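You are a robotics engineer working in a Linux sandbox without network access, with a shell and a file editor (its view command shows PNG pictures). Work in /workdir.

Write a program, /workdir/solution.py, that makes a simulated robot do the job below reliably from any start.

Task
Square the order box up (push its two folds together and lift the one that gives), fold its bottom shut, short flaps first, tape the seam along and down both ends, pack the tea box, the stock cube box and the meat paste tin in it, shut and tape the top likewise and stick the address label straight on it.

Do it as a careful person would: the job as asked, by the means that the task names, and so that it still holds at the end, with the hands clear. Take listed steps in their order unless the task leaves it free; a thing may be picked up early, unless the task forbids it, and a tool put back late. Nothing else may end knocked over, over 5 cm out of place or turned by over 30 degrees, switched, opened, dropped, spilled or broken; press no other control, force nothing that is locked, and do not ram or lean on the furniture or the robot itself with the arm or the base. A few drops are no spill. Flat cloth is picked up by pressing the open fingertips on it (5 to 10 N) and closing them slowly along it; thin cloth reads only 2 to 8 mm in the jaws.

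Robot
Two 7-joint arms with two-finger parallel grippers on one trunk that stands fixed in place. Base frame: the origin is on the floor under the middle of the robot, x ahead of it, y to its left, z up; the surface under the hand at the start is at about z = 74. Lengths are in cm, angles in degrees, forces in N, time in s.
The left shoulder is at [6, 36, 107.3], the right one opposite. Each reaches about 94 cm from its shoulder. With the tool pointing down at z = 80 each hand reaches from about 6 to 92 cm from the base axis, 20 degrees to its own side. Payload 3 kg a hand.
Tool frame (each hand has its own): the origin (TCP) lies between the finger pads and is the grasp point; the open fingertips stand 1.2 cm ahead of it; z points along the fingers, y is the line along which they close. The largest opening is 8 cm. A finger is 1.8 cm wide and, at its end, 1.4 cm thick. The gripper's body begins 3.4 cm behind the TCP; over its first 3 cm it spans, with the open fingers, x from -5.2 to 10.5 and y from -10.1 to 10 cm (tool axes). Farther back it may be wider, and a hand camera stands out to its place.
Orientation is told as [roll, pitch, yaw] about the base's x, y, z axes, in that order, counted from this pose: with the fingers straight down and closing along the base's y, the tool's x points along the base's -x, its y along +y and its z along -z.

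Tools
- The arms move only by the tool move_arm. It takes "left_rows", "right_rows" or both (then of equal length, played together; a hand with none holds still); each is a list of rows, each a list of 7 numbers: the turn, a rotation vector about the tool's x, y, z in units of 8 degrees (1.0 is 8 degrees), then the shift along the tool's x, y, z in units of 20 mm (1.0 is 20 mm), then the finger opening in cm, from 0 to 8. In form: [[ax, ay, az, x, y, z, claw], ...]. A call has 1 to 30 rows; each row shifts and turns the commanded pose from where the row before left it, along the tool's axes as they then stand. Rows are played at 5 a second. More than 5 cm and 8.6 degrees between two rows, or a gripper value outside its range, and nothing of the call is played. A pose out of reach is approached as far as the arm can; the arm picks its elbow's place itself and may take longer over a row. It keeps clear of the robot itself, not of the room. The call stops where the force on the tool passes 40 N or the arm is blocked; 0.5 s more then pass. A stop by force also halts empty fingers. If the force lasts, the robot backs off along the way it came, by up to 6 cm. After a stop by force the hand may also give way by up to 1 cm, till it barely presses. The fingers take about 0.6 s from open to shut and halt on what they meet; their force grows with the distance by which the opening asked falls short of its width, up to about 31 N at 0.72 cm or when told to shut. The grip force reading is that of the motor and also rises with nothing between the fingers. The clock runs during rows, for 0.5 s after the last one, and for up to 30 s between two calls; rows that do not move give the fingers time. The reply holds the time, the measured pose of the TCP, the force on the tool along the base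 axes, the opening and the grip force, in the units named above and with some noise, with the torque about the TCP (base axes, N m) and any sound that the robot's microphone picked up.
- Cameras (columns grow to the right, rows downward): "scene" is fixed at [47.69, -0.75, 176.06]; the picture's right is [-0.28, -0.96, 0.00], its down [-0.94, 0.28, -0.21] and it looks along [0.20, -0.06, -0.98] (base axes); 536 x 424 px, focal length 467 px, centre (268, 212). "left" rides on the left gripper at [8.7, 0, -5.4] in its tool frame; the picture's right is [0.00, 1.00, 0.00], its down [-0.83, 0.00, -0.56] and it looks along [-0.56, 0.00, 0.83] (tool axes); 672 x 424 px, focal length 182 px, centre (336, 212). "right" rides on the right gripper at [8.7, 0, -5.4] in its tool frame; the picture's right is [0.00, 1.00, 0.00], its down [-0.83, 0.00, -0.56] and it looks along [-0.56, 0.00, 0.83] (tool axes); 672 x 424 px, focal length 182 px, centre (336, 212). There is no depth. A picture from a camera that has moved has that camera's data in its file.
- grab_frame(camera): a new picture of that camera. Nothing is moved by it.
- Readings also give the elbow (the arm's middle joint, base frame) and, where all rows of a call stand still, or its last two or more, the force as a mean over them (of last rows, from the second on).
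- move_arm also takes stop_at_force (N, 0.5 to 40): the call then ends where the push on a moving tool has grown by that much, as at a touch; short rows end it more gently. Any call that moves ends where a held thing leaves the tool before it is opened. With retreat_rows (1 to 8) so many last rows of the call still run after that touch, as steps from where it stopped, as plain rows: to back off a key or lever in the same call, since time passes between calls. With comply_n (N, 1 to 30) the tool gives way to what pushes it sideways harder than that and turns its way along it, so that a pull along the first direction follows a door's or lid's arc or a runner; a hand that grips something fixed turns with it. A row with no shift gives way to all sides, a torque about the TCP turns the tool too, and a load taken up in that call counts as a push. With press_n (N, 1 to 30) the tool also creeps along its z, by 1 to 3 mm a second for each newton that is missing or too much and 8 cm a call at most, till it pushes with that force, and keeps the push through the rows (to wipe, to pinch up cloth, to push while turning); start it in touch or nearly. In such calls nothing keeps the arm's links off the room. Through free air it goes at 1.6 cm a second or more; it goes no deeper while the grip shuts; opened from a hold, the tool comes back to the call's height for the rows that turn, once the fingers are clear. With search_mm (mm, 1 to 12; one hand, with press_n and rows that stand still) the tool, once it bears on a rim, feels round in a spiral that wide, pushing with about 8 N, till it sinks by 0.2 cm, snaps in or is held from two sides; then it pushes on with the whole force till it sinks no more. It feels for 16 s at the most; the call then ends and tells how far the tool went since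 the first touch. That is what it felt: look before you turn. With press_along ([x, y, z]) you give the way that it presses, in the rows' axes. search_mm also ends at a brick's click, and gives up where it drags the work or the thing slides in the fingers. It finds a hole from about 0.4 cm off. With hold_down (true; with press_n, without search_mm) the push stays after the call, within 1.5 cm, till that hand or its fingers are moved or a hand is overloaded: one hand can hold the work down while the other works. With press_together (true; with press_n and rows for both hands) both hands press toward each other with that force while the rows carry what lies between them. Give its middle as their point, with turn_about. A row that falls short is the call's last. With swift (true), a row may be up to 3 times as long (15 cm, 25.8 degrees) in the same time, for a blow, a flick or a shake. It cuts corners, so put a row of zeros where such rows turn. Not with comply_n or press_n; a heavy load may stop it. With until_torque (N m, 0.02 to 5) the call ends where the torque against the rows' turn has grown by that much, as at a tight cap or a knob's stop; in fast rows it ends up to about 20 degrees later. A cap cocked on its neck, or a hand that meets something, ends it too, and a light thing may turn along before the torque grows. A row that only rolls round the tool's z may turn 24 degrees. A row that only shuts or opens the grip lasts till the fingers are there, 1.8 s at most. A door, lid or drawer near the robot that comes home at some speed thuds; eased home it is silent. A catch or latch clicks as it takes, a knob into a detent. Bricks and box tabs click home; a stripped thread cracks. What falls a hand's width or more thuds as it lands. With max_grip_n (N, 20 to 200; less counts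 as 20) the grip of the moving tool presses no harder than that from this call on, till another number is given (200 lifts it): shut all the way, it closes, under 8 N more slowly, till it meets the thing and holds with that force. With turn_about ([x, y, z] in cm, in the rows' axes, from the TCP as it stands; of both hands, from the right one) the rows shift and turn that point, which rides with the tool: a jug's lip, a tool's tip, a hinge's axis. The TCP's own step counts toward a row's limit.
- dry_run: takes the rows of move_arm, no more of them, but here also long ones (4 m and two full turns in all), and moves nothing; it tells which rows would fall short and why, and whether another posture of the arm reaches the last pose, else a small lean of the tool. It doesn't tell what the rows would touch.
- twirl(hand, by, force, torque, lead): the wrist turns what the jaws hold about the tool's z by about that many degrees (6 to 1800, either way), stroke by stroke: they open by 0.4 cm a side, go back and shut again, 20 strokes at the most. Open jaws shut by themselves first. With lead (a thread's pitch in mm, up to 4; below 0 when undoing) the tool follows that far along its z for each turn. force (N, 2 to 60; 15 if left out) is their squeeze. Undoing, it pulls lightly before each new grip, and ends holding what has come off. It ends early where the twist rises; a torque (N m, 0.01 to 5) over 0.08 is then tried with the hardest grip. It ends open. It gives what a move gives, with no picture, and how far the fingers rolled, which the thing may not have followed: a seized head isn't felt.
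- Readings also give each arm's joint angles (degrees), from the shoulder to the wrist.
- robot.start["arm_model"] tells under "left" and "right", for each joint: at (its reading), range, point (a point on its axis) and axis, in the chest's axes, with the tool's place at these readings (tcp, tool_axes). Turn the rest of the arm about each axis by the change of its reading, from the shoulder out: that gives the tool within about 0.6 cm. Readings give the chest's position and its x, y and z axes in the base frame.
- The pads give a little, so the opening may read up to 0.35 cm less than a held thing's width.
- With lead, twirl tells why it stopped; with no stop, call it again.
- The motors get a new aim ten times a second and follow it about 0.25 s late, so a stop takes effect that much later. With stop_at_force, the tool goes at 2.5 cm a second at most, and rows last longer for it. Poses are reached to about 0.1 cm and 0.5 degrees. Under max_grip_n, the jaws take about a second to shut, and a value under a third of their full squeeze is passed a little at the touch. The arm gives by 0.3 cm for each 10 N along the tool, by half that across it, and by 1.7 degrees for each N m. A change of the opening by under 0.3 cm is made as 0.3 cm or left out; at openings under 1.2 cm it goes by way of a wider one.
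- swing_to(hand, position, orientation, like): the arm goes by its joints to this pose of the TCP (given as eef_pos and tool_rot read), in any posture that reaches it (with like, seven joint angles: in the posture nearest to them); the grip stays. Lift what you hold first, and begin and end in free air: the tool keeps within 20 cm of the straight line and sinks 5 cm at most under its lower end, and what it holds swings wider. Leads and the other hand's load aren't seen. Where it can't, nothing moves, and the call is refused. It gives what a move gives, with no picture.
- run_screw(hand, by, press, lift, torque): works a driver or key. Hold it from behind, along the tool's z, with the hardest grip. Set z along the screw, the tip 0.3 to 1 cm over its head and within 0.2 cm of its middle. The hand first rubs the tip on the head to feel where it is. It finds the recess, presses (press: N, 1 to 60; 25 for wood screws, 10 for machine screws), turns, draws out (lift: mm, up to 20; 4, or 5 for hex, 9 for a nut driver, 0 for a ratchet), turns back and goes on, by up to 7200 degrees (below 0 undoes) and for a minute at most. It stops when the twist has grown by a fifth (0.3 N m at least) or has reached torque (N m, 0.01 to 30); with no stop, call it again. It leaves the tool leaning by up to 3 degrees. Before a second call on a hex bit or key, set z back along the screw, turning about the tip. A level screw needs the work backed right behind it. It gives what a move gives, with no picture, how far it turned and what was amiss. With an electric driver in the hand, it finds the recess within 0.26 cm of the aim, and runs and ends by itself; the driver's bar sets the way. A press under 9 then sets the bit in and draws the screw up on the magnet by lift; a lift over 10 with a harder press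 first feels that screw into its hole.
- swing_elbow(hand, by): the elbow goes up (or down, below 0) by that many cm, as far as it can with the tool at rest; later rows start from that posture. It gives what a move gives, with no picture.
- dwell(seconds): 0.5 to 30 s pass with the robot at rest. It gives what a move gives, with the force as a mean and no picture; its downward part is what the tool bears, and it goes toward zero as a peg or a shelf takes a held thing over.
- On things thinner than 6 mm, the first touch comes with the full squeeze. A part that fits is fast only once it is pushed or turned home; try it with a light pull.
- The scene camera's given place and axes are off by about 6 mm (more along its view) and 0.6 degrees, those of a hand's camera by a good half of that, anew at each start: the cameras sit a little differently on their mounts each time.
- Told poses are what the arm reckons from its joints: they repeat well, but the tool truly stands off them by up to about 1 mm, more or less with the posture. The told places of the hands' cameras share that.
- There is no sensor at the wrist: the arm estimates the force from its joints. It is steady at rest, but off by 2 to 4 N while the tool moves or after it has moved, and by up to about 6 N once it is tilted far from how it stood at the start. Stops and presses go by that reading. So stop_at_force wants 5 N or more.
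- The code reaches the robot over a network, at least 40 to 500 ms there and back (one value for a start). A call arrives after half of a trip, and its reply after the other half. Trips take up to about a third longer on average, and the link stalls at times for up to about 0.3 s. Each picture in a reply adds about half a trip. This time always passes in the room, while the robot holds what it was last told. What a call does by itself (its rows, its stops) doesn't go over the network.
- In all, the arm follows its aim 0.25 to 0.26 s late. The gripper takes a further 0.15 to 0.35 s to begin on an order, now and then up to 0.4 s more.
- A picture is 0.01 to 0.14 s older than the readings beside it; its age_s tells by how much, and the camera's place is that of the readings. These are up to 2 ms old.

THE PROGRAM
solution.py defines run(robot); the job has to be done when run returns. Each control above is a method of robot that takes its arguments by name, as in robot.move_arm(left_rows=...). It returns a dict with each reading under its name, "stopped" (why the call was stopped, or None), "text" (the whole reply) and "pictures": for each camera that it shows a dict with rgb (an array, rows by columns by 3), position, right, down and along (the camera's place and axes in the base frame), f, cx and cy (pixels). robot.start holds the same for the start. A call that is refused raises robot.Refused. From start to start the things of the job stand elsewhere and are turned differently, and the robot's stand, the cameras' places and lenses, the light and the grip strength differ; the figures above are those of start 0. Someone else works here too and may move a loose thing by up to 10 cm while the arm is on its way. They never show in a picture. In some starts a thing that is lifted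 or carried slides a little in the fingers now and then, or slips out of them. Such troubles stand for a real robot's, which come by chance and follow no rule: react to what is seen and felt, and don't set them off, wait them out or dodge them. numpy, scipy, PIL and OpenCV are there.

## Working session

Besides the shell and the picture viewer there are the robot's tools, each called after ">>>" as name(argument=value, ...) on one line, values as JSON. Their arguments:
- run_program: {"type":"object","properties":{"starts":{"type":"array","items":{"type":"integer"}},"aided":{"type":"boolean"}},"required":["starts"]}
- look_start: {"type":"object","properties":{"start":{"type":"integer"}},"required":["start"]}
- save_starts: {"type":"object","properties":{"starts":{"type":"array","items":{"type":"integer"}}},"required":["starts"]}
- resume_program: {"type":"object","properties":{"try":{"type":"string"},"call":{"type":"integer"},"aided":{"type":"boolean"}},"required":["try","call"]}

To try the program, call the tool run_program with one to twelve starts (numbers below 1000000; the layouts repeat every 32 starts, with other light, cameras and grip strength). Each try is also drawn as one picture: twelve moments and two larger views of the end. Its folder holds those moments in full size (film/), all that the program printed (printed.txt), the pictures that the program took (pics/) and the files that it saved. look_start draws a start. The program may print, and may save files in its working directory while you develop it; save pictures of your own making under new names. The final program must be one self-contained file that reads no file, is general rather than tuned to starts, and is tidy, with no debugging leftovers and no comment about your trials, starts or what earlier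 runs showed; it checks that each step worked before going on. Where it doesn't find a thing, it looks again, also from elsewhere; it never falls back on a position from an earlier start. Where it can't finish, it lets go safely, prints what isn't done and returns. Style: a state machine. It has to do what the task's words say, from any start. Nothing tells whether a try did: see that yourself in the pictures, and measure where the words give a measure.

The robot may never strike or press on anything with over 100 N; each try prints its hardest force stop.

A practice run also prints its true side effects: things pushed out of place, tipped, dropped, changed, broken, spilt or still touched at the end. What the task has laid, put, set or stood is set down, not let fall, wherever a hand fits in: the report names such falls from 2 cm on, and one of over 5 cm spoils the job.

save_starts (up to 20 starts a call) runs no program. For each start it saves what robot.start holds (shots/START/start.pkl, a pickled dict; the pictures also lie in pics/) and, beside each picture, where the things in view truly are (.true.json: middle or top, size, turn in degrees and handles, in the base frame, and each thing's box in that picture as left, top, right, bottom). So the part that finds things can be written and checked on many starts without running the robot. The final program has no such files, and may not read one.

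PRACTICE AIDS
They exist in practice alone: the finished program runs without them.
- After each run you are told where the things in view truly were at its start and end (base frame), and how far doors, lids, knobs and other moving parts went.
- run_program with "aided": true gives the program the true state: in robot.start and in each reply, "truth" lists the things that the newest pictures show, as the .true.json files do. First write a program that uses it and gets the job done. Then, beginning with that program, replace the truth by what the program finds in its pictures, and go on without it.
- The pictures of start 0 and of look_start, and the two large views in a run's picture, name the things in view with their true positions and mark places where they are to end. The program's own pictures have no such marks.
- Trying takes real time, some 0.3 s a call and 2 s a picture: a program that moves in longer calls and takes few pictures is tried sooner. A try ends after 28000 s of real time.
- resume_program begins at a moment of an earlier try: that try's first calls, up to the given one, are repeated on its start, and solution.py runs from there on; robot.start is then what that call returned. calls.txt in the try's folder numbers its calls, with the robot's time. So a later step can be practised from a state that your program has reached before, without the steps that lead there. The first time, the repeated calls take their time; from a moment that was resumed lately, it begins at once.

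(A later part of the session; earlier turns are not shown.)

```bash
cd /workdir; ls; ls src; wc -l src/*.py; ls runs | tail -20
```

```text
c_job_old.py
cal.py
cal2.py
chk.py
chk2.py
col.py
crop.py
data.py
e.py
e0.py
e_square.py
ed.py
edges.json
ev.py
ev1.py
ev2.py
ev3.py
ev4.py
ev5.py
eve.py
evt.py
goods.py
inhand.py
k1.py
k2.py
k3.py
k4.py
k5.py
k6.py
k7.py
k8.py
kin.py
lay.py
lib0.py
lib1.py
mk.py
mont.py
nw.py
pics
pl.sh
pos.py
rect.py
runs
rv.py
shots
solution.py
src
st1.py
start0
t1.py
t2.py
tab.py
tab2.py
tgun.py
v
vis.py
wall.py
zoom.py
a_base.py
b_stub.py
b_vision.py
c_job.py
d_dev.py
  273 src/a_base.py
    8 src/b_stub.py
  376 src/b_vision.py
 1009 src/c_job.py
  164 src/d_dev.py
 1830 total
088_start48
088_start51
088_start55
088_start61
088_start62
088_start63
089_start48
090_start48
091_start64
091_start67
091_start68
091_start70
091_start71
091_start76
091_start78
091_start79
091_start81
091_start85
091_start89
091_start92
```

```bash
cd /workdir/src; cat a_base.py
```

```text
"""Erect, fill, tape and label the order box with two arms.

The job is a state machine (class Job). Each state looks with the hand cameras,
acts, checks the result and names the next state.

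A pose is a pair (position, axes): the TCP in the base frame and a matrix whose
columns are the tool's x, y and z. Lengths are in cm, angles in degrees.
"""
from collections import Counter
from dataclasses import dataclass, replace
from functools import partial
from itertools import combinations, islice, product, takewhile

import cv2
import numpy as np
from numpy.lib.stride_tricks import sliding_window_view
from scipy.ndimage import map_coordinates
from scipy.optimize import least_squares
from scipy.spatial.transform import Rotation

X, Y, Z = np.eye(3)
TABLE = 74.0
SIDE = {'left': 1, 'right': -1}
SHOULDER = {hand: np.array([6.0, 36.0 * side, 107.3]) for hand, side in SIDE.items()}
TOOL_DOWN = np.diag([-1.0, 1.0, -1.0])
FINGER_WIDTH = 1.8
PLAIN_POSTURE = [0, -22, 10, 138, 0, 45, 15]

# The order box.
LENGTH, WIDTH, WALL, FLAP, BOARD = 24.0, 17.0, 10.1, 8.5, 0.35
HALF_LENGTH, HALF_WIDTH = LENGTH / 2 + BOARD, WIDTH / 2 + BOARD
TUBE = WALL + 2 * FLAP

# The tape gun: its roller in the tool frame of the hand that holds it.
ROLLER, ROLLER_RADIUS = np.array([-17.25, -3.3, 0.0]), 1.25
HANDLE_WIDTH, HANDLE_HEIGHT = 2.2, 2.9
TAIL = 6.1  # how far down each end of the box the roller goes
PLATE_OVERHANG = 2.4  # when the gun lies on its other side, its plate covers that much more of the handle


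class Setback(Exception):
    """A step has not worked. The job goes on from the state back_to, or else tries the same one again."""

    def __init__(self, trouble, back_to=None):
        super().__init__(trouble)
        self.back_to = back_to


def check(condition, trouble, back_to=None):
    if not condition:
        raise Setback(trouble, back_to)


# ---------------------------------------------------------------- geometry

def sind(angle):
    return np.sin(np.radians(angle))


def cosd(angle):
    return np.cos(np.radians(angle))


def unit(vector):
    return np.asarray(vector, float) / np.linalg.norm(vector)


def heading(angle):
    return np.array([cosd(angle), sind(angle), 0.0])


def bearing(vector):
    return np.degrees(np.arctan2(vector[1], vector[0]))


def wrap(angle, period=360):
    return (angle + period / 2) % period - period / 2


def rot(axis, angle):
    return Rotation.from_rotvec(unit(axis) * np.radians(angle)).as_matrix()


def axes(z, x):
    """Tool axes with the fingers along z and the camera's side toward x."""
    z = unit(z)
    x = unit(x - z * (x @ z))
    return np.column_stack([x, np.cross(z, x), z])


def placing(tool_point, point, tool_axes):
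    """The pose that brings a point of the tool to a point of the room."""
    return point - tool_axes @ np.asarray(tool_point, float), tool_axes


def shifted(pose, shift):
    return pose[0] + shift, pose[1]


def turn_between(start, end):
    return Rotation.from_matrix(start.T @ end).as_rotvec()


@dataclass
class Spot:
    """A place on the table with a direction."""
    x: float
    y: float
    yaw: float
    fallen: bool = False  # what is there lies on another side than it should

    @property
    def centre(self):
        return np.array([self.x, self.y, TABLE])

    @property
    def along(self):
        return heading(self.yaw)

    @property
    def across(self):
        return heading(self.yaw + 90)

    def point(self, along=0.0, across=0.0, up=0.0):
        return self.centre + along * self.along + across * self.across + up * Z

    def moved(self, along=0.0, across=0.0):
        return Spot(*self.point(along, across)[:2], self.yaw)

    def toward(self, other, share):
        return Spot(*np.array([1 - share, share]) @ [(spot.x, spot.y, spot.yaw) for spot in (self, other)])

    def distance(self, other):
        return np.hypot(self.x - other.x, self.y - other.y)


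# ------------------------------------------------------------------ motion

class Arms:
    """Turns paths of poses into rows and keeps the latest readings."""

    def __init__(self, robot):
        self.robot = robot
        self.reading = robot.start
        self.claw = {hand: 8.0 for hand in SIDE}
        self.aim = {hand: self.pose(hand) for hand in SIDE}
        self.heard = ''

    def pose(self, hand):
        turn = Rotation.from_euler('xyz', self.reading[hand + '_tool_rot'], degrees=True)
        return np.array(self.reading[hand + '_eef_pos'], float), turn.as_matrix() @ TOOL_DOWN

    def point(self, hand, tool_point):
        position, tool_axes = self.pose(hand)
        return position + tool_axes @ tool_point

    def force(self, hand):
        return np.array(self.reading[hand + '_wrist_force'], float)

    def squeeze(self, leftward):
        """How hard the two hands push toward each other."""
        return (self.force('left') - self.force('right')) @ leftward / 2

    def width(self, hand):
        return self.reading[hand + '_width']

    def grip_force(self, hand):
        return self.reading[hand + '_grasp_force']

    def sync(self, *hands):
        for hand in hands:
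            self.aim[hand] = self.pose(hand)

    def rows(self, hand, poses):
        rows, (position, tool_axes) = [], self.aim[hand]
        for next_position, next_axes in poses:
            turn = np.degrees(turn_between(tool_axes, next_axes)) / 8
            shift = tool_axes.T @ (next_position - position) / 2
            rows.append([*turn.tolist(), *shift.tolist(), float(self.claw[hand])])
            position, tool_axes = next_position, next_axes
        return rows

    def subdivide(self, path, step, turn, pivot):
        """One pose a row for each hand. The tool's point pivot goes in straight lines."""
        fine = {hand: [] for hand in path[0]}
        last = self.aim
        for poses in path:
            starts = {hand: last[hand][0] + last[hand][1] @ pivot for hand in fine}
            shifts = {hand: poses[hand][0] + poses[hand][1] @ pivot - starts[hand] for hand in fine}
            turns = {hand: turn_between(last[hand][1], poses[hand][1]) for hand in fine}
            count = int(np.ceil(max(max(np.linalg.norm(shifts[hand]) / step,
                                        np.degrees(np.linalg.norm(turns[hand])) / turn, 0.5)
                                    for hand in fine) - 1e-6))
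            for hand, k in product(fine, np.arange(1, count + 1) / count):
                tool_axes = last[hand][1] @ Rotation.from_rotvec(k * turns[hand]).as_matrix()
                fine[hand].append(placing(pivot, starts[hand] + k * shifts[hand], tool_axes))
            last = poses
        return fine

    def move(self, path, step=4.5, turn=8.0, claw=None, pivot=np.zeros(3), **options):
        """Play a list of {hand: pose}, at most step cm and turn degrees a row. False if stopped."""
        fine = self.subdivide(path, step, turn, pivot)
        if claw is not None:
            self.claw.update(dict.fromkeys(fine, claw))
        self.heard = ''
        for first in range(0, len(next(iter(fine.values()))), 30):
            part = {hand: poses[first:first + 30] for hand, poses in fine.items()}
            rows = {hand + '_rows': self.rows(hand, poses) for hand, poses in part.items()}
            self.reading = self.robot.move_arm(**rows, **options)
            self.heard += ' '.join(line for line in self.reading['text'].splitlines() if line.startswith('heard'))
            self.aim = {**self.aim, **{hand: poses[-1] for hand, poses in part.items()}}
            short = any(np.linalg.norm(self.pose(hand)[0] - self.aim[hand][0]) > 2.0 for hand in part)
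            if self.reading['stopped'] or short:
                self.sync(*part)
                return False
        return True

    def go(self, hand, *poses, **options):
        return self.move([{hand: pose} for pose in poses], **options)

    def shift(self, shifts, **options):
        return self.move([{hand: shifted(self.aim[hand], by) for hand, by in shifts.items()}], **options)

    def travel(self, path, **options):
        """A move through free air, which has to arrive."""
        self.sync(*path[0])
        check(self.move(path, **options), self.reading['stopped'] or 'an arm did not reach its place')
        if any(self.lags(hand) for hand in path[0]):
            self.sync(*path[0])
            self.move(path[-1:])

    def lags(self, hand):
        (position, tool_axes), aim = self.pose(hand), self.aim[hand]
        return np.linalg.norm(position - aim[0]) > 0.25 or np.linalg.norm(turn_between(tool_axes, aim[1])) > 0.015

    def swing(self, hand, pose):
        """Go to a pose by the joints, into the plain posture."""
        turn = Rotation.from_matrix(pose[1] @ TOOL_DOWN).as_euler('xyz', degrees=True)
        self.reading = self.robot.swing_to(hand=hand, position=pose[0].tolist(), orientation=turn.tolist(),
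                                           like=PLAIN_POSTURE)
        self.sync(hand)

    def cruise(self, path, **options):
        """A move high above the work. An arm that has wound itself up on the way swings on to the last pose."""
        self.sync(*path[0])
        self.move(path, **options)
        check(not self.reading['stopped'], self.reading['stopped'])
        for hand, pose in path[-1].items():
            wound = np.abs(self.reading[hand + '_joint angles'][0:5:2]).max() > 75
            if wound or np.linalg.norm(self.pose(hand)[0] - pose[0]) > 2:
                self.swing(hand, pose)

    def raise_elbow(self, hand):
        """Stand the forearm up over the wrist, where it keeps off what is beside the hand."""
        self.reading = self.robot.swing_elbow(hand=hand, by=20)

    def grip(self, hand, opening, **options):
        self.go(hand, self.aim[hand], self.aim[hand], claw=opening, **options)
        return self.width(hand)

    def pressing(self, hand, direction, force, unloaded):
        """The options for a move that presses that way with so much more force than unloaded."""
        return {'press_n': float(np.clip(force - unloaded @ direction, 1, 30)),
                'press_along': (self.aim[hand][1].T @ direction).tolist()}

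    def bear_down(self, hand, force, unloaded):
        """From a touch, or nearly, press down with so much more force than unloaded. False if nothing bears it."""
        for _ in range(10):
            missing = force - (self.force(hand) - unloaded)[2]
            if missing < 2:
                return True
            self.shift({hand: -np.clip(missing / 40, 0.08, 0.3) * Z})
        return False
```

```bash
cd /workdir; cat src/b_vision.py
```

```text
# ------------------------------------------------------------------ models
# A model is a list of convex faces in the frame of its Spot: along, across, up.

def rectangle(length, width, along=0.0, across=0.0):
    return np.array([(1, 1), (-1, 1), (-1, -1), (1, -1)]) * (length / 2, width / 2) + (along, across)


def circle(radius, along=0.0, across=0.0):
    return np.array([(along + radius * cosd(a), across + radius * sind(a)) for a in range(0, 360, 18)])


def sheet(outline, height):
    return np.column_stack([outline, np.full(len(outline), height)])


def prism(outline, low, high):
    bottom, top = sheet(outline, low), sheet(outline, high)
    return [top] + [np.array([bottom[k - 1], bottom[k], top[k], top[k - 1]]) for k in range(len(top))]


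def section(shear):
    """The corners of the box, seen along its tube."""
    signs = rectangle(2, 2)
    return signs @ [[LENGTH / 2 + BOARD * sind(shear), 0], [HALF_WIDTH * cosd(shear), WIDTH / 2 * sind(shear) + BOARD]]


def flaps(rim, angles, outward=Z):
    """The flaps on a rim, counted left, near, right, far. At 0 they go on from the walls, at 90 they are shut."""
    faces = []
    for start, end, angle in zip(rim, np.roll(rim, -1, axis=0), angles):
        edge = unit(end - start)
        hinge = np.array([start + 0.5 * edge, end - 0.5 * edge]) + BOARD * sind(angle) * outward
        faces.append(np.vstack([hinge, hinge[::-1] + FLAP * (outward * cosd(angle) + np.cross(Z, edge) * sind(angle))]))
    return faces


def lying_tube(shear):
    corners = section(shear)
    faces = prism(corners, -WALL / 2, WALL / 2)[1:]
    for end in (-1, 1):
        faces += flaps(sheet(corners, end * WALL / 2), np.zeros(4), end * Z)
    return [face[:, (2, 0, 1)] * (1, -1, 1) + corners[0, 1] * Z for face in faces]


def standing_box(deck, shear, *flap_angles):
    faces = prism(section(shear), 0, deck - BOARD)
    return faces + flaps(faces[0], flap_angles)


FLAP_ANGLES = {'open': (0, 0, 0, 0), 'short flaps shut': (0, 90, 0, 90), 'long flaps ajar': (45, 90, 45, 90),
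               'shut': (90, 90, 90, 90)}

GOODS = {'tea box': (10.0, 5.5, 4.0), 'stock cube box': (7.5, 4.8, 2.8), 'meat paste tin': (5.4, 5.4, 3.8)}

HANDLE = prism(rectangle(12.8, 2.0, -5.55), 1.6, 4.3)

# For each thing on the table: its colour, the parts that have that colour and the ways it is turned at first.
# The gun's Spot is where the jaws take it.
LOOKS = {
    'tea box': ('green', prism(rectangle(10.0, 5.5), 0, 4.0), range(0, 180, 20)),
    'stock cube box': ('orange', prism(rectangle(7.5, 4.8), 0, 2.8), range(0, 180, 20)),
    'meat paste tin': ('gold', [sheet(circle(2.7), 3.8)], [0]),
    'tape gun': ('red', HANDLE + [sheet(circle(3.6, 6.85, 2.75), 5.4)], range(-48, 49, 8)),
    'label feeder': ('dark', prism(rectangle(11.0, 12.0), 0, 7.3), range(-36, 37, 18)),
}
# The same for things that have fallen on another side, with all the ways they can be turned.
FALLEN_LOOKS = {
    'tea box': ('green', prism(rectangle(10.0, 4.0), 0, 5.5), range(0, 180, 20)),
    'stock cube box': ('orange', prism(rectangle(7.5, 2.8), 0, 4.8), range(0, 180, 20)),
    'tape gun': ('red', prism(rectangle(11.6, 2.0, -6.15), 1.6, 4.3) + [sheet(circle(3.6, 6.85, -2.75)[12:19], 5.2)],
                 range(-144, 216, 8)),
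}
LABEL_PAPER = [sheet(rectangle(9.8, 7.6, -0.8), 0)]
FEEDER_HEIGHT = 7.5

# The room that each takes up, in blocks of length, width, height, along and across.
BLOCKS = {
    **{name: [(*size, 0, 0)] for name, size in GOODS.items()},
    'tape gun': [(13, 2.4, 4.4, -5.5, 0), (10.6, 10.6, 5.8, 6.9, 2.7), (10, 6, 5.6, 14, -1.5)],
    'label feeder': [(11.2, 12, 7.7, 0, 0), (3.2, 7.8, 7.7, -7, 0)],
}


# ------------------------------------------------------------------ vision

def ramp(value, zero, one):
    return np.clip((value - zero) / (one - zero), 0, 1)


class View:
    """The part of a hand camera's picture that is clear of the fingers."""

    ROWS = 262
    # Hue, its tolerance, and the strengths at which a colour begins and is full.
    HUES = {'card': (55, 25, 0.06, 0.3), 'orange': (55, 20, 0.3, 0.55), 'gold': (85, 15, 0.08, 0.25),
            'green': (160, 25, 0.06, 0.25), 'red': (4, 18, 0.25, 0.6)}

    def __init__(self, hand, picture):
        self.hand = hand
        self.told = np.array(picture['position']), np.column_stack([picture[key] for key in ('right', 'down', 'along')])
        self.position, self.axes = self.told
        self.focal, self.centre = picture['f'], np.array([picture['cx'], picture['cy']]) - 0.5
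        rgb = np.asarray(picture['rgb'], np.uint8)
        self.grey = cv2.cvtColor(rgb[:self.ROWS], cv2.COLOR_RGB2GRAY)
        # Colours are taken relative to the grey things in view, starting from the gripper's body.
        logs = np.log(cv2.GaussianBlur(rgb.astype(np.float32), (0, 0), 0.8) + 6)
        chroma, light = -np.diff(logs, axis=2), logs.mean(axis=2)
        neutral = np.linalg.norm(chroma - np.median(chroma[-30:], axis=(0, 1)), axis=2) < 0.1
        chroma = (chroma - np.median(chroma[neutral], axis=0))[:self.ROWS]
        self.light = (light - np.median(light[neutral]))[:self.ROWS]
        self.hue = np.degrees(np.arctan2(chroma[..., 1], chroma[..., 0]))
        self.strength = np.linalg.norm(chroma, axis=2)
        self.maps = {}

    def correct(self, error):
        """Allow for the camera's seat on its mount: a shift and a turn in its own axes."""
        position, camera_axes = self.told
        self.position = position + camera_axes @ error[:3]
        self.axes = camera_axes @ Rotation.from_rotvec(error[3:], degrees=True).as_matrix()
        return self

    def project(self, points):
        local = (points - self.position) @ self.axes
        return self.centre + self.focal * local[..., :2] / np.maximum(local[..., 2:], 0.5)

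    def colour_map(self, colour):
        """From 0 to 1, how much each pixel has that colour. Print is filled in."""
        if colour not in self.maps:
            if colour in self.HUES:
                hue, tolerance, faint, full = self.HUES[colour]
                share = ramp(np.abs(wrap(self.hue - hue)), tolerance + 8, tolerance) * ramp(self.strength, faint, full)
            else:
                share = ramp(self.strength, 0.28, 0.16) * ramp(self.light, *{'dark': (-0.3, -0.6), 'white': (-0.1, 0.25)}[colour])
            size = 3 if colour in ('card', 'red', 'dark') else 7
            self.maps[colour] = cv2.morphologyEx(share.astype(np.float32), cv2.MORPH_CLOSE, np.ones((size, size)))
        return self.maps[colour]

    @staticmethod
    def sample(image, pixels, outside=0.0):
        return map_coordinates(image, [pixels[..., 1], pixels[..., 0]], order=1, cval=outside, output=float)

    def share(self, colour, points):
        return self.sample(self.colour_map(colour), self.project(points))

    def outline(self, faces, points, tangents):
        """Which points on the edges lie on the outline of the faces, and its outward normals there."""
        silhouette = np.zeros(np.add(self.grey.shape, 400), np.uint8)
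        for face in faces:
            corners = np.clip(self.project(face) + 200, -9000, 9000)
            cv2.fillConvexPoly(silhouette, np.round(corners * 8).astype(np.int32), 1, shift=3)
        pixels = self.project(points)
        normals = (self.project(points + 0.05 * tangents) - pixels) @ [[0, 1], [-1, 0]]
        normals /= np.linalg.norm(normals, axis=1, keepdims=True) + 1e-9
        behind, ahead = (self.sample(silhouette, pixels + 200 + side * 2 * normals) for side in (-1, 1))
        chosen = np.flatnonzero(np.abs(behind - ahead) > 0.9)
        return chosen, pixels[chosen], (normals * np.sign(behind - ahead)[:, None])[chosen]

    def edges(self, colour, pixels, normals, reach):
        """How far along each normal the colour ends; nan where it does not."""
        steps = np.arange(-reach - 2.5, reach + 2.51, 0.25)
        profiles = self.sample(self.colour_map(colour), pixels[:, None] + steps[:, None] * normals[:, None], np.nan)
        weights = np.sin(np.linspace(0, 2 * np.pi, 21))
        drops = np.nan_to_num(sliding_window_view(profiles, 21, axis=1) @ weights / weights[:10].sum())
        offsets = steps[10:-10]
        best = np.argmax(drops - 0.15 * np.abs(offsets) / reach, axis=1)
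        return np.where(drops.max(axis=1, initial=0) > 0.3, offsets[best], np.nan)

    def features(self):
        """Rays in the camera's axes to the picture's key points, and their descriptors."""
        points, descriptors = cv2.SIFT_create(contrastThreshold=0.02, enable_precise_upscale=True).detectAndCompute(self.grey, None)
        rays = sheet((np.array([point.pt for point in points]) - self.centre) / self.focal, 1)
        return (rays / np.linalg.norm(rays, axis=1, keepdims=True),
                np.sqrt(descriptors / descriptors.sum(axis=1, keepdims=True)))


def ray_gaps(first, second, first_rays, second_rays):
    """By what angle, in radians, rays from two views miss each other."""
    base = unit(second.position - first.position)
    first_rays, second_rays = first_rays @ first.axes.T, second_rays @ second.axes.T
    first_normals, second_normals = np.cross(base, first_rays), np.cross(base, second_rays)
    return ((first_normals * second_rays).sum(axis=-1)
            / np.sqrt((first_normals ** 2).sum(axis=-1) + (second_normals ** 2).sum(axis=-1)))


def search(views, colour, faces, spots, height):
    """The likeliest of the spots, best first: the model has its colour there and its surroundings have not."""
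    inside = np.vstack([face.mean(axis=0) + 0.8 * (np.vstack([face, (face + np.roll(face, 1, axis=0)) / 2]) - face.mean(axis=0))
                        for face in faces] + [face.mean(axis=0) for face in faces])
    low, high = inside.min(axis=0), inside.max(axis=0)
    ring = sheet((low + high)[:2] / 2 + circle(1.0) * (0.7 * (high - low)[:2] + 2), (low + high)[2] / 2)
    merits = []
    for part in np.array_split(spots, len(spots) // 1500 + 1):
        turns = Rotation.from_euler('z', part[:, 2:], degrees=True).as_matrix()
        points = np.vstack([inside, ring]) @ turns.transpose(0, 2, 1) + sheet(part[:, :2], TABLE + height)[:, None]
        shares = sum(view.share(colour, points) for view in views)
        merits.extend(shares[:, :len(inside)].mean(axis=1) - 0.6 * shares[:, len(inside):].mean(axis=1))
    merits = np.array(merits)
    while merits.max() > 0.15:
        best = spots[np.argmax(merits)]
        merits[np.linalg.norm((spots - best) * (1, 1, 0.03), axis=1) < 4] = 0
        yield best


def fit(views, colour, model, guess, height):
    """Move x, y, yaw and the model's own angles until its outline lies on the colour's edges.

    Returns them with the share of the outline that does, in each view.
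    """
    def placed(values):
        turn = rot(Z, values[2])
        return [face @ turn.T + (values[0], values[1], TABLE + height) for face in model(*values[3:])]

    def sides(values):
        faces = placed(values)
        starts = np.vstack(faces)
        return starts, np.vstack([np.roll(face, -1, axis=0) for face in faces]) - starts

    def edge_points(values):
        starts, spans = sides(values)
        return starts[owners] + fractions[:, None] * spans[owners]

    def misses(values):
        points = edge_points(values)
        return np.concatenate([((view.project(points[chosen]) - targets) * normals).sum(axis=1)
                               for view, chosen, targets, normals in matches] + [(values - guess)[2:] / 15])

    values = guess = np.array(guess, float)
    counts = np.ceil(np.linalg.norm(sides(values)[1], axis=1) / 0.9).astype(int)
    owners = np.repeat(np.arange(len(counts)), counts)
    fractions = np.concatenate([(np.arange(count) + 0.5) / count for count in counts])
    for reach in (14, 9, 6, 4, 3, 2):
        matches, support = [], []
        for view in views:
            chosen, pixels, normals = view.outline(placed(values), edge_points(values), sides(values)[1][owners])
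            offsets = view.edges(colour, pixels, normals, reach)
            seen = np.isfinite(offsets)
            matches.append((view, chosen[seen], (pixels + offsets[:, None] * normals)[seen], normals[seen]))
            in_picture = np.isfinite(view.sample(view.light, pixels, np.nan))
            support.append(np.sum(np.abs(offsets[seen]) < reach) / max(in_picture.sum(), len(chosen) / 2, 1))
        values = least_squares(misses, values, bounds=(guess - 20, guess + 20), loss='cauchy', f_scale=reach / 3, max_nfev=8).x
    return values, np.array(support)


def locate(views, colour, model, spots, angles=(), height=0.0, tries=8):
    """The best fit from among the spots, and its support in each view."""
    fits = [((0, 0, 0), np.zeros(len(views)))]
    for spot in islice(search(views, colour, model(*angles), spots, height), tries):
        fits.append(fit(views, colour, model, [*spot, *angles], height))
        if fits[-1][1].mean() > 0.8:
            break
    values, support = max(fits, key=lambda found: found[1].max() + found[1].mean())
    return Spot(*values[:3]), support


def grid(xs, ys, yaws):
    return np.array(list(product(xs, ys, yaws)), float)


def around(spot, span, turn):
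    offsets = np.arange(-span, span + 0.1, 1.5)
    return grid(spot.x + offsets, spot.y + offsets, spot.yaw + np.arange(-turn, turn + 1, 10))


def see_box(views, shapes, yaw, deck):
    """Which of the shapes the box has and where it is, or None. The first shape has the benefit of the doubt."""
    models = {'flat': (partial(lying_tube, 2), ()), 'lying': (lying_tube, (63,)),
              **{shape: (partial(standing_box, deck), (90, *angles)) for shape, angles in FLAP_ANGLES.items()}}
    spots = grid(np.arange(48, 87, 2), np.arange(-40, 21, 2), yaw + np.arange(-25, 26, 10))
    fits = {shape: locate(views, 'card', models[shape][0], spots, models[shape][1], tries=2) for shape in shapes}
    shape = max(fits, key=lambda shape: fits[shape][1].mean() + 0.08 * (shape == shapes[0]))
    spot, support = fits[shape]
    return (shape, replace(spot, yaw=wrap(spot.yaw + 35, 180) - 35)) if support.mean() > 0.55 else None


def facing_roll(views, gun):
    """The handle of a fallen gun looks the same from both ends. The roll of tape tells which is the front."""
    def roll_seen(spot):
        rim = np.array([spot.point(*point, 5.2) for point in circle(4.4, 6.85, -2.75)])
        return sum(view.share('orange', rim).sum() for view in views)

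    return max(gun, replace(gun.moved(-12.3), yaw=wrap(gun.yaw + 144) + 36, fallen=True), key=roll_seen)


def see_thing(views, name, height=0.0, near=None, sure=0.68, anyhow=False):
    """Where the thing is, or None. With anyhow it may have fallen, else it lies as it did."""
    def attempt(fallen):
        colour, faces, yaws = (FALLEN_LOOKS if fallen else LOOKS)[name]
        if anyhow:
            yaws = FALLEN_LOOKS[name][2]
        elif near and name == 'tape gun':
            yaws = near.yaw + np.array(LOOKS[name][2])
        places = around(near, 12, 0) if near else grid(np.arange(42, 93, 1.5), np.arange(-76, 53, 1.5), [0])
        spots = np.vstack([places * (1, 1, 0) + (0, 0, yaw) for yaw in yaws])
        spot, support = locate(views, colour, lambda: faces, spots, height=height, tries=8 if near else 20)
        return replace(spot, fallen=fallen), support.max()

    anyhow = anyhow and name in FALLEN_LOOKS
    spot, support = max(map(attempt, (False, True) if anyhow else (bool(near and near.fallen),)),
                        key=lambda found: found[1] - 0.05 * found[0].fallen)
    if anyhow and spot.fallen and name == 'tape gun':
        spot = facing_roll(views, spot)
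    return spot if support > sure else None


def see_gun_slip(views, pose):
    """How the gun has shifted and turned in the jaws of the hand at that pose, in its tool frame, or None."""
    # It can only move in the plane of the pads, so that plane takes the table's place.
    plane = pose[1][:, (0, 2, 1)] * (-1, 1, 1)
    for view in views:
        view.position, view.axes = (view.position - pose[0]) @ plane + TABLE * Z, plane.T @ view.axes
    handle = [(face - HANDLE_HEIGHT * Z)[:, (0, 2, 1)] * (1, -1, 1) for face in HANDLE]
    spot, support = locate(views, 'red', lambda: handle, grid(range(-1, 12), (-1, 0, 1), range(-20, 25, 4)))
    return (np.array([-spot.x, 0, spot.y]), rot(Y, spot.yaw)) if support.max() > 0.5 else None


def see_label(views, near, height):
    spot, support = locate(views, 'white', lambda: LABEL_PAPER, around(near, 7.5, 30), height=height)
    return spot if support.max() > 0.7 else None


def see_tape(views, box, deck):
    """Whether tape covers both sides of the seam and runs down the near end."""
    def covered(points, beside):
        def strength(view, across):
            return view.sample(view.strength, view.project(points + across * box.across), np.nan)
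        return max(np.mean(np.minimum(strength(view, -0.6), strength(view, 0.6))
                           > np.fmin(strength(view, -beside), strength(view, beside)) + 0.08) for view in views)
    return (covered(np.array([box.point(along, 0, deck) for along in range(-11, 12)]), 6) > 0.85
            and covered(np.array([box.point(-HALF_LENGTH, 0, deck - down) for down in (1, 1.5, 2, 2.5, 3)]), 6) > 0.7)


def see_table_edge(views):
    """The x of the table's near edge: there the light changes all along a line, in every view."""
    xs = np.arange(30, 66, 0.25)
    points = grid(xs, np.arange(-50, 41, 2), [TABLE])
    steps = [np.abs(view.sample(view.light, view.project(points + 0.4 * X), np.nan)
                    - view.sample(view.light, view.project(points - 0.4 * X), np.nan)) for view in views]
    mean = np.nansum(steps, axis=0) / np.maximum(np.isfinite(steps).sum(axis=0), 3)
    return xs[np.median(mean.reshape(len(xs), -1), axis=1).argmax()]


class Cameras:
    """The two hand cameras."""

    def __init__(self, robot):
        self.robot = robot
        self.errors = {hand: np.zeros(6) for hand in SIDE}

    def look(self, *hands):
        return [View(hand, self.robot.grab_frame(camera=hand)['pictures'][hand]).correct(self.errors[hand])
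                for hand in hands]

    def calibrate(self, views):
        """Find how the cameras sit on their mounts, from points that several views share."""
        matches = []
        for (first, (rays, looks)), (second, (other_rays, other_looks)) in combinations(
                [(view, view.features()) for view in views], 2):
            likeness = looks @ other_looks.T * (np.abs(ray_gaps(first, second, rays[:, None], other_rays)) < 0.03)
            partners = likeness.argmax(axis=1)
            second_best, best = np.sort(likeness, axis=1)[:, -2:].T
            sure = ((likeness.argmax(axis=0)[partners] == np.arange(len(rays)))
                    & (best > 0.88) & (1 - best < 0.55 * (1 - second_best)))
            matches.append((first, second, rays[sure], other_rays[partners[sure]]))

        def misses(errors):
            self.errors = dict(zip(SIDE, errors.reshape(2, 6)))
            for view in views:
                view.correct(self.errors[view.hand])
            return np.concatenate([views[0].focal * ray_gaps(*match) for match in matches] + [0.6 * errors])

        errors = np.zeros(12)
        for scale in (2, 0.8, 0.3):
            errors = least_squares(misses, errors, loss='cauchy', f_scale=scale).x
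        misses(errors)
```

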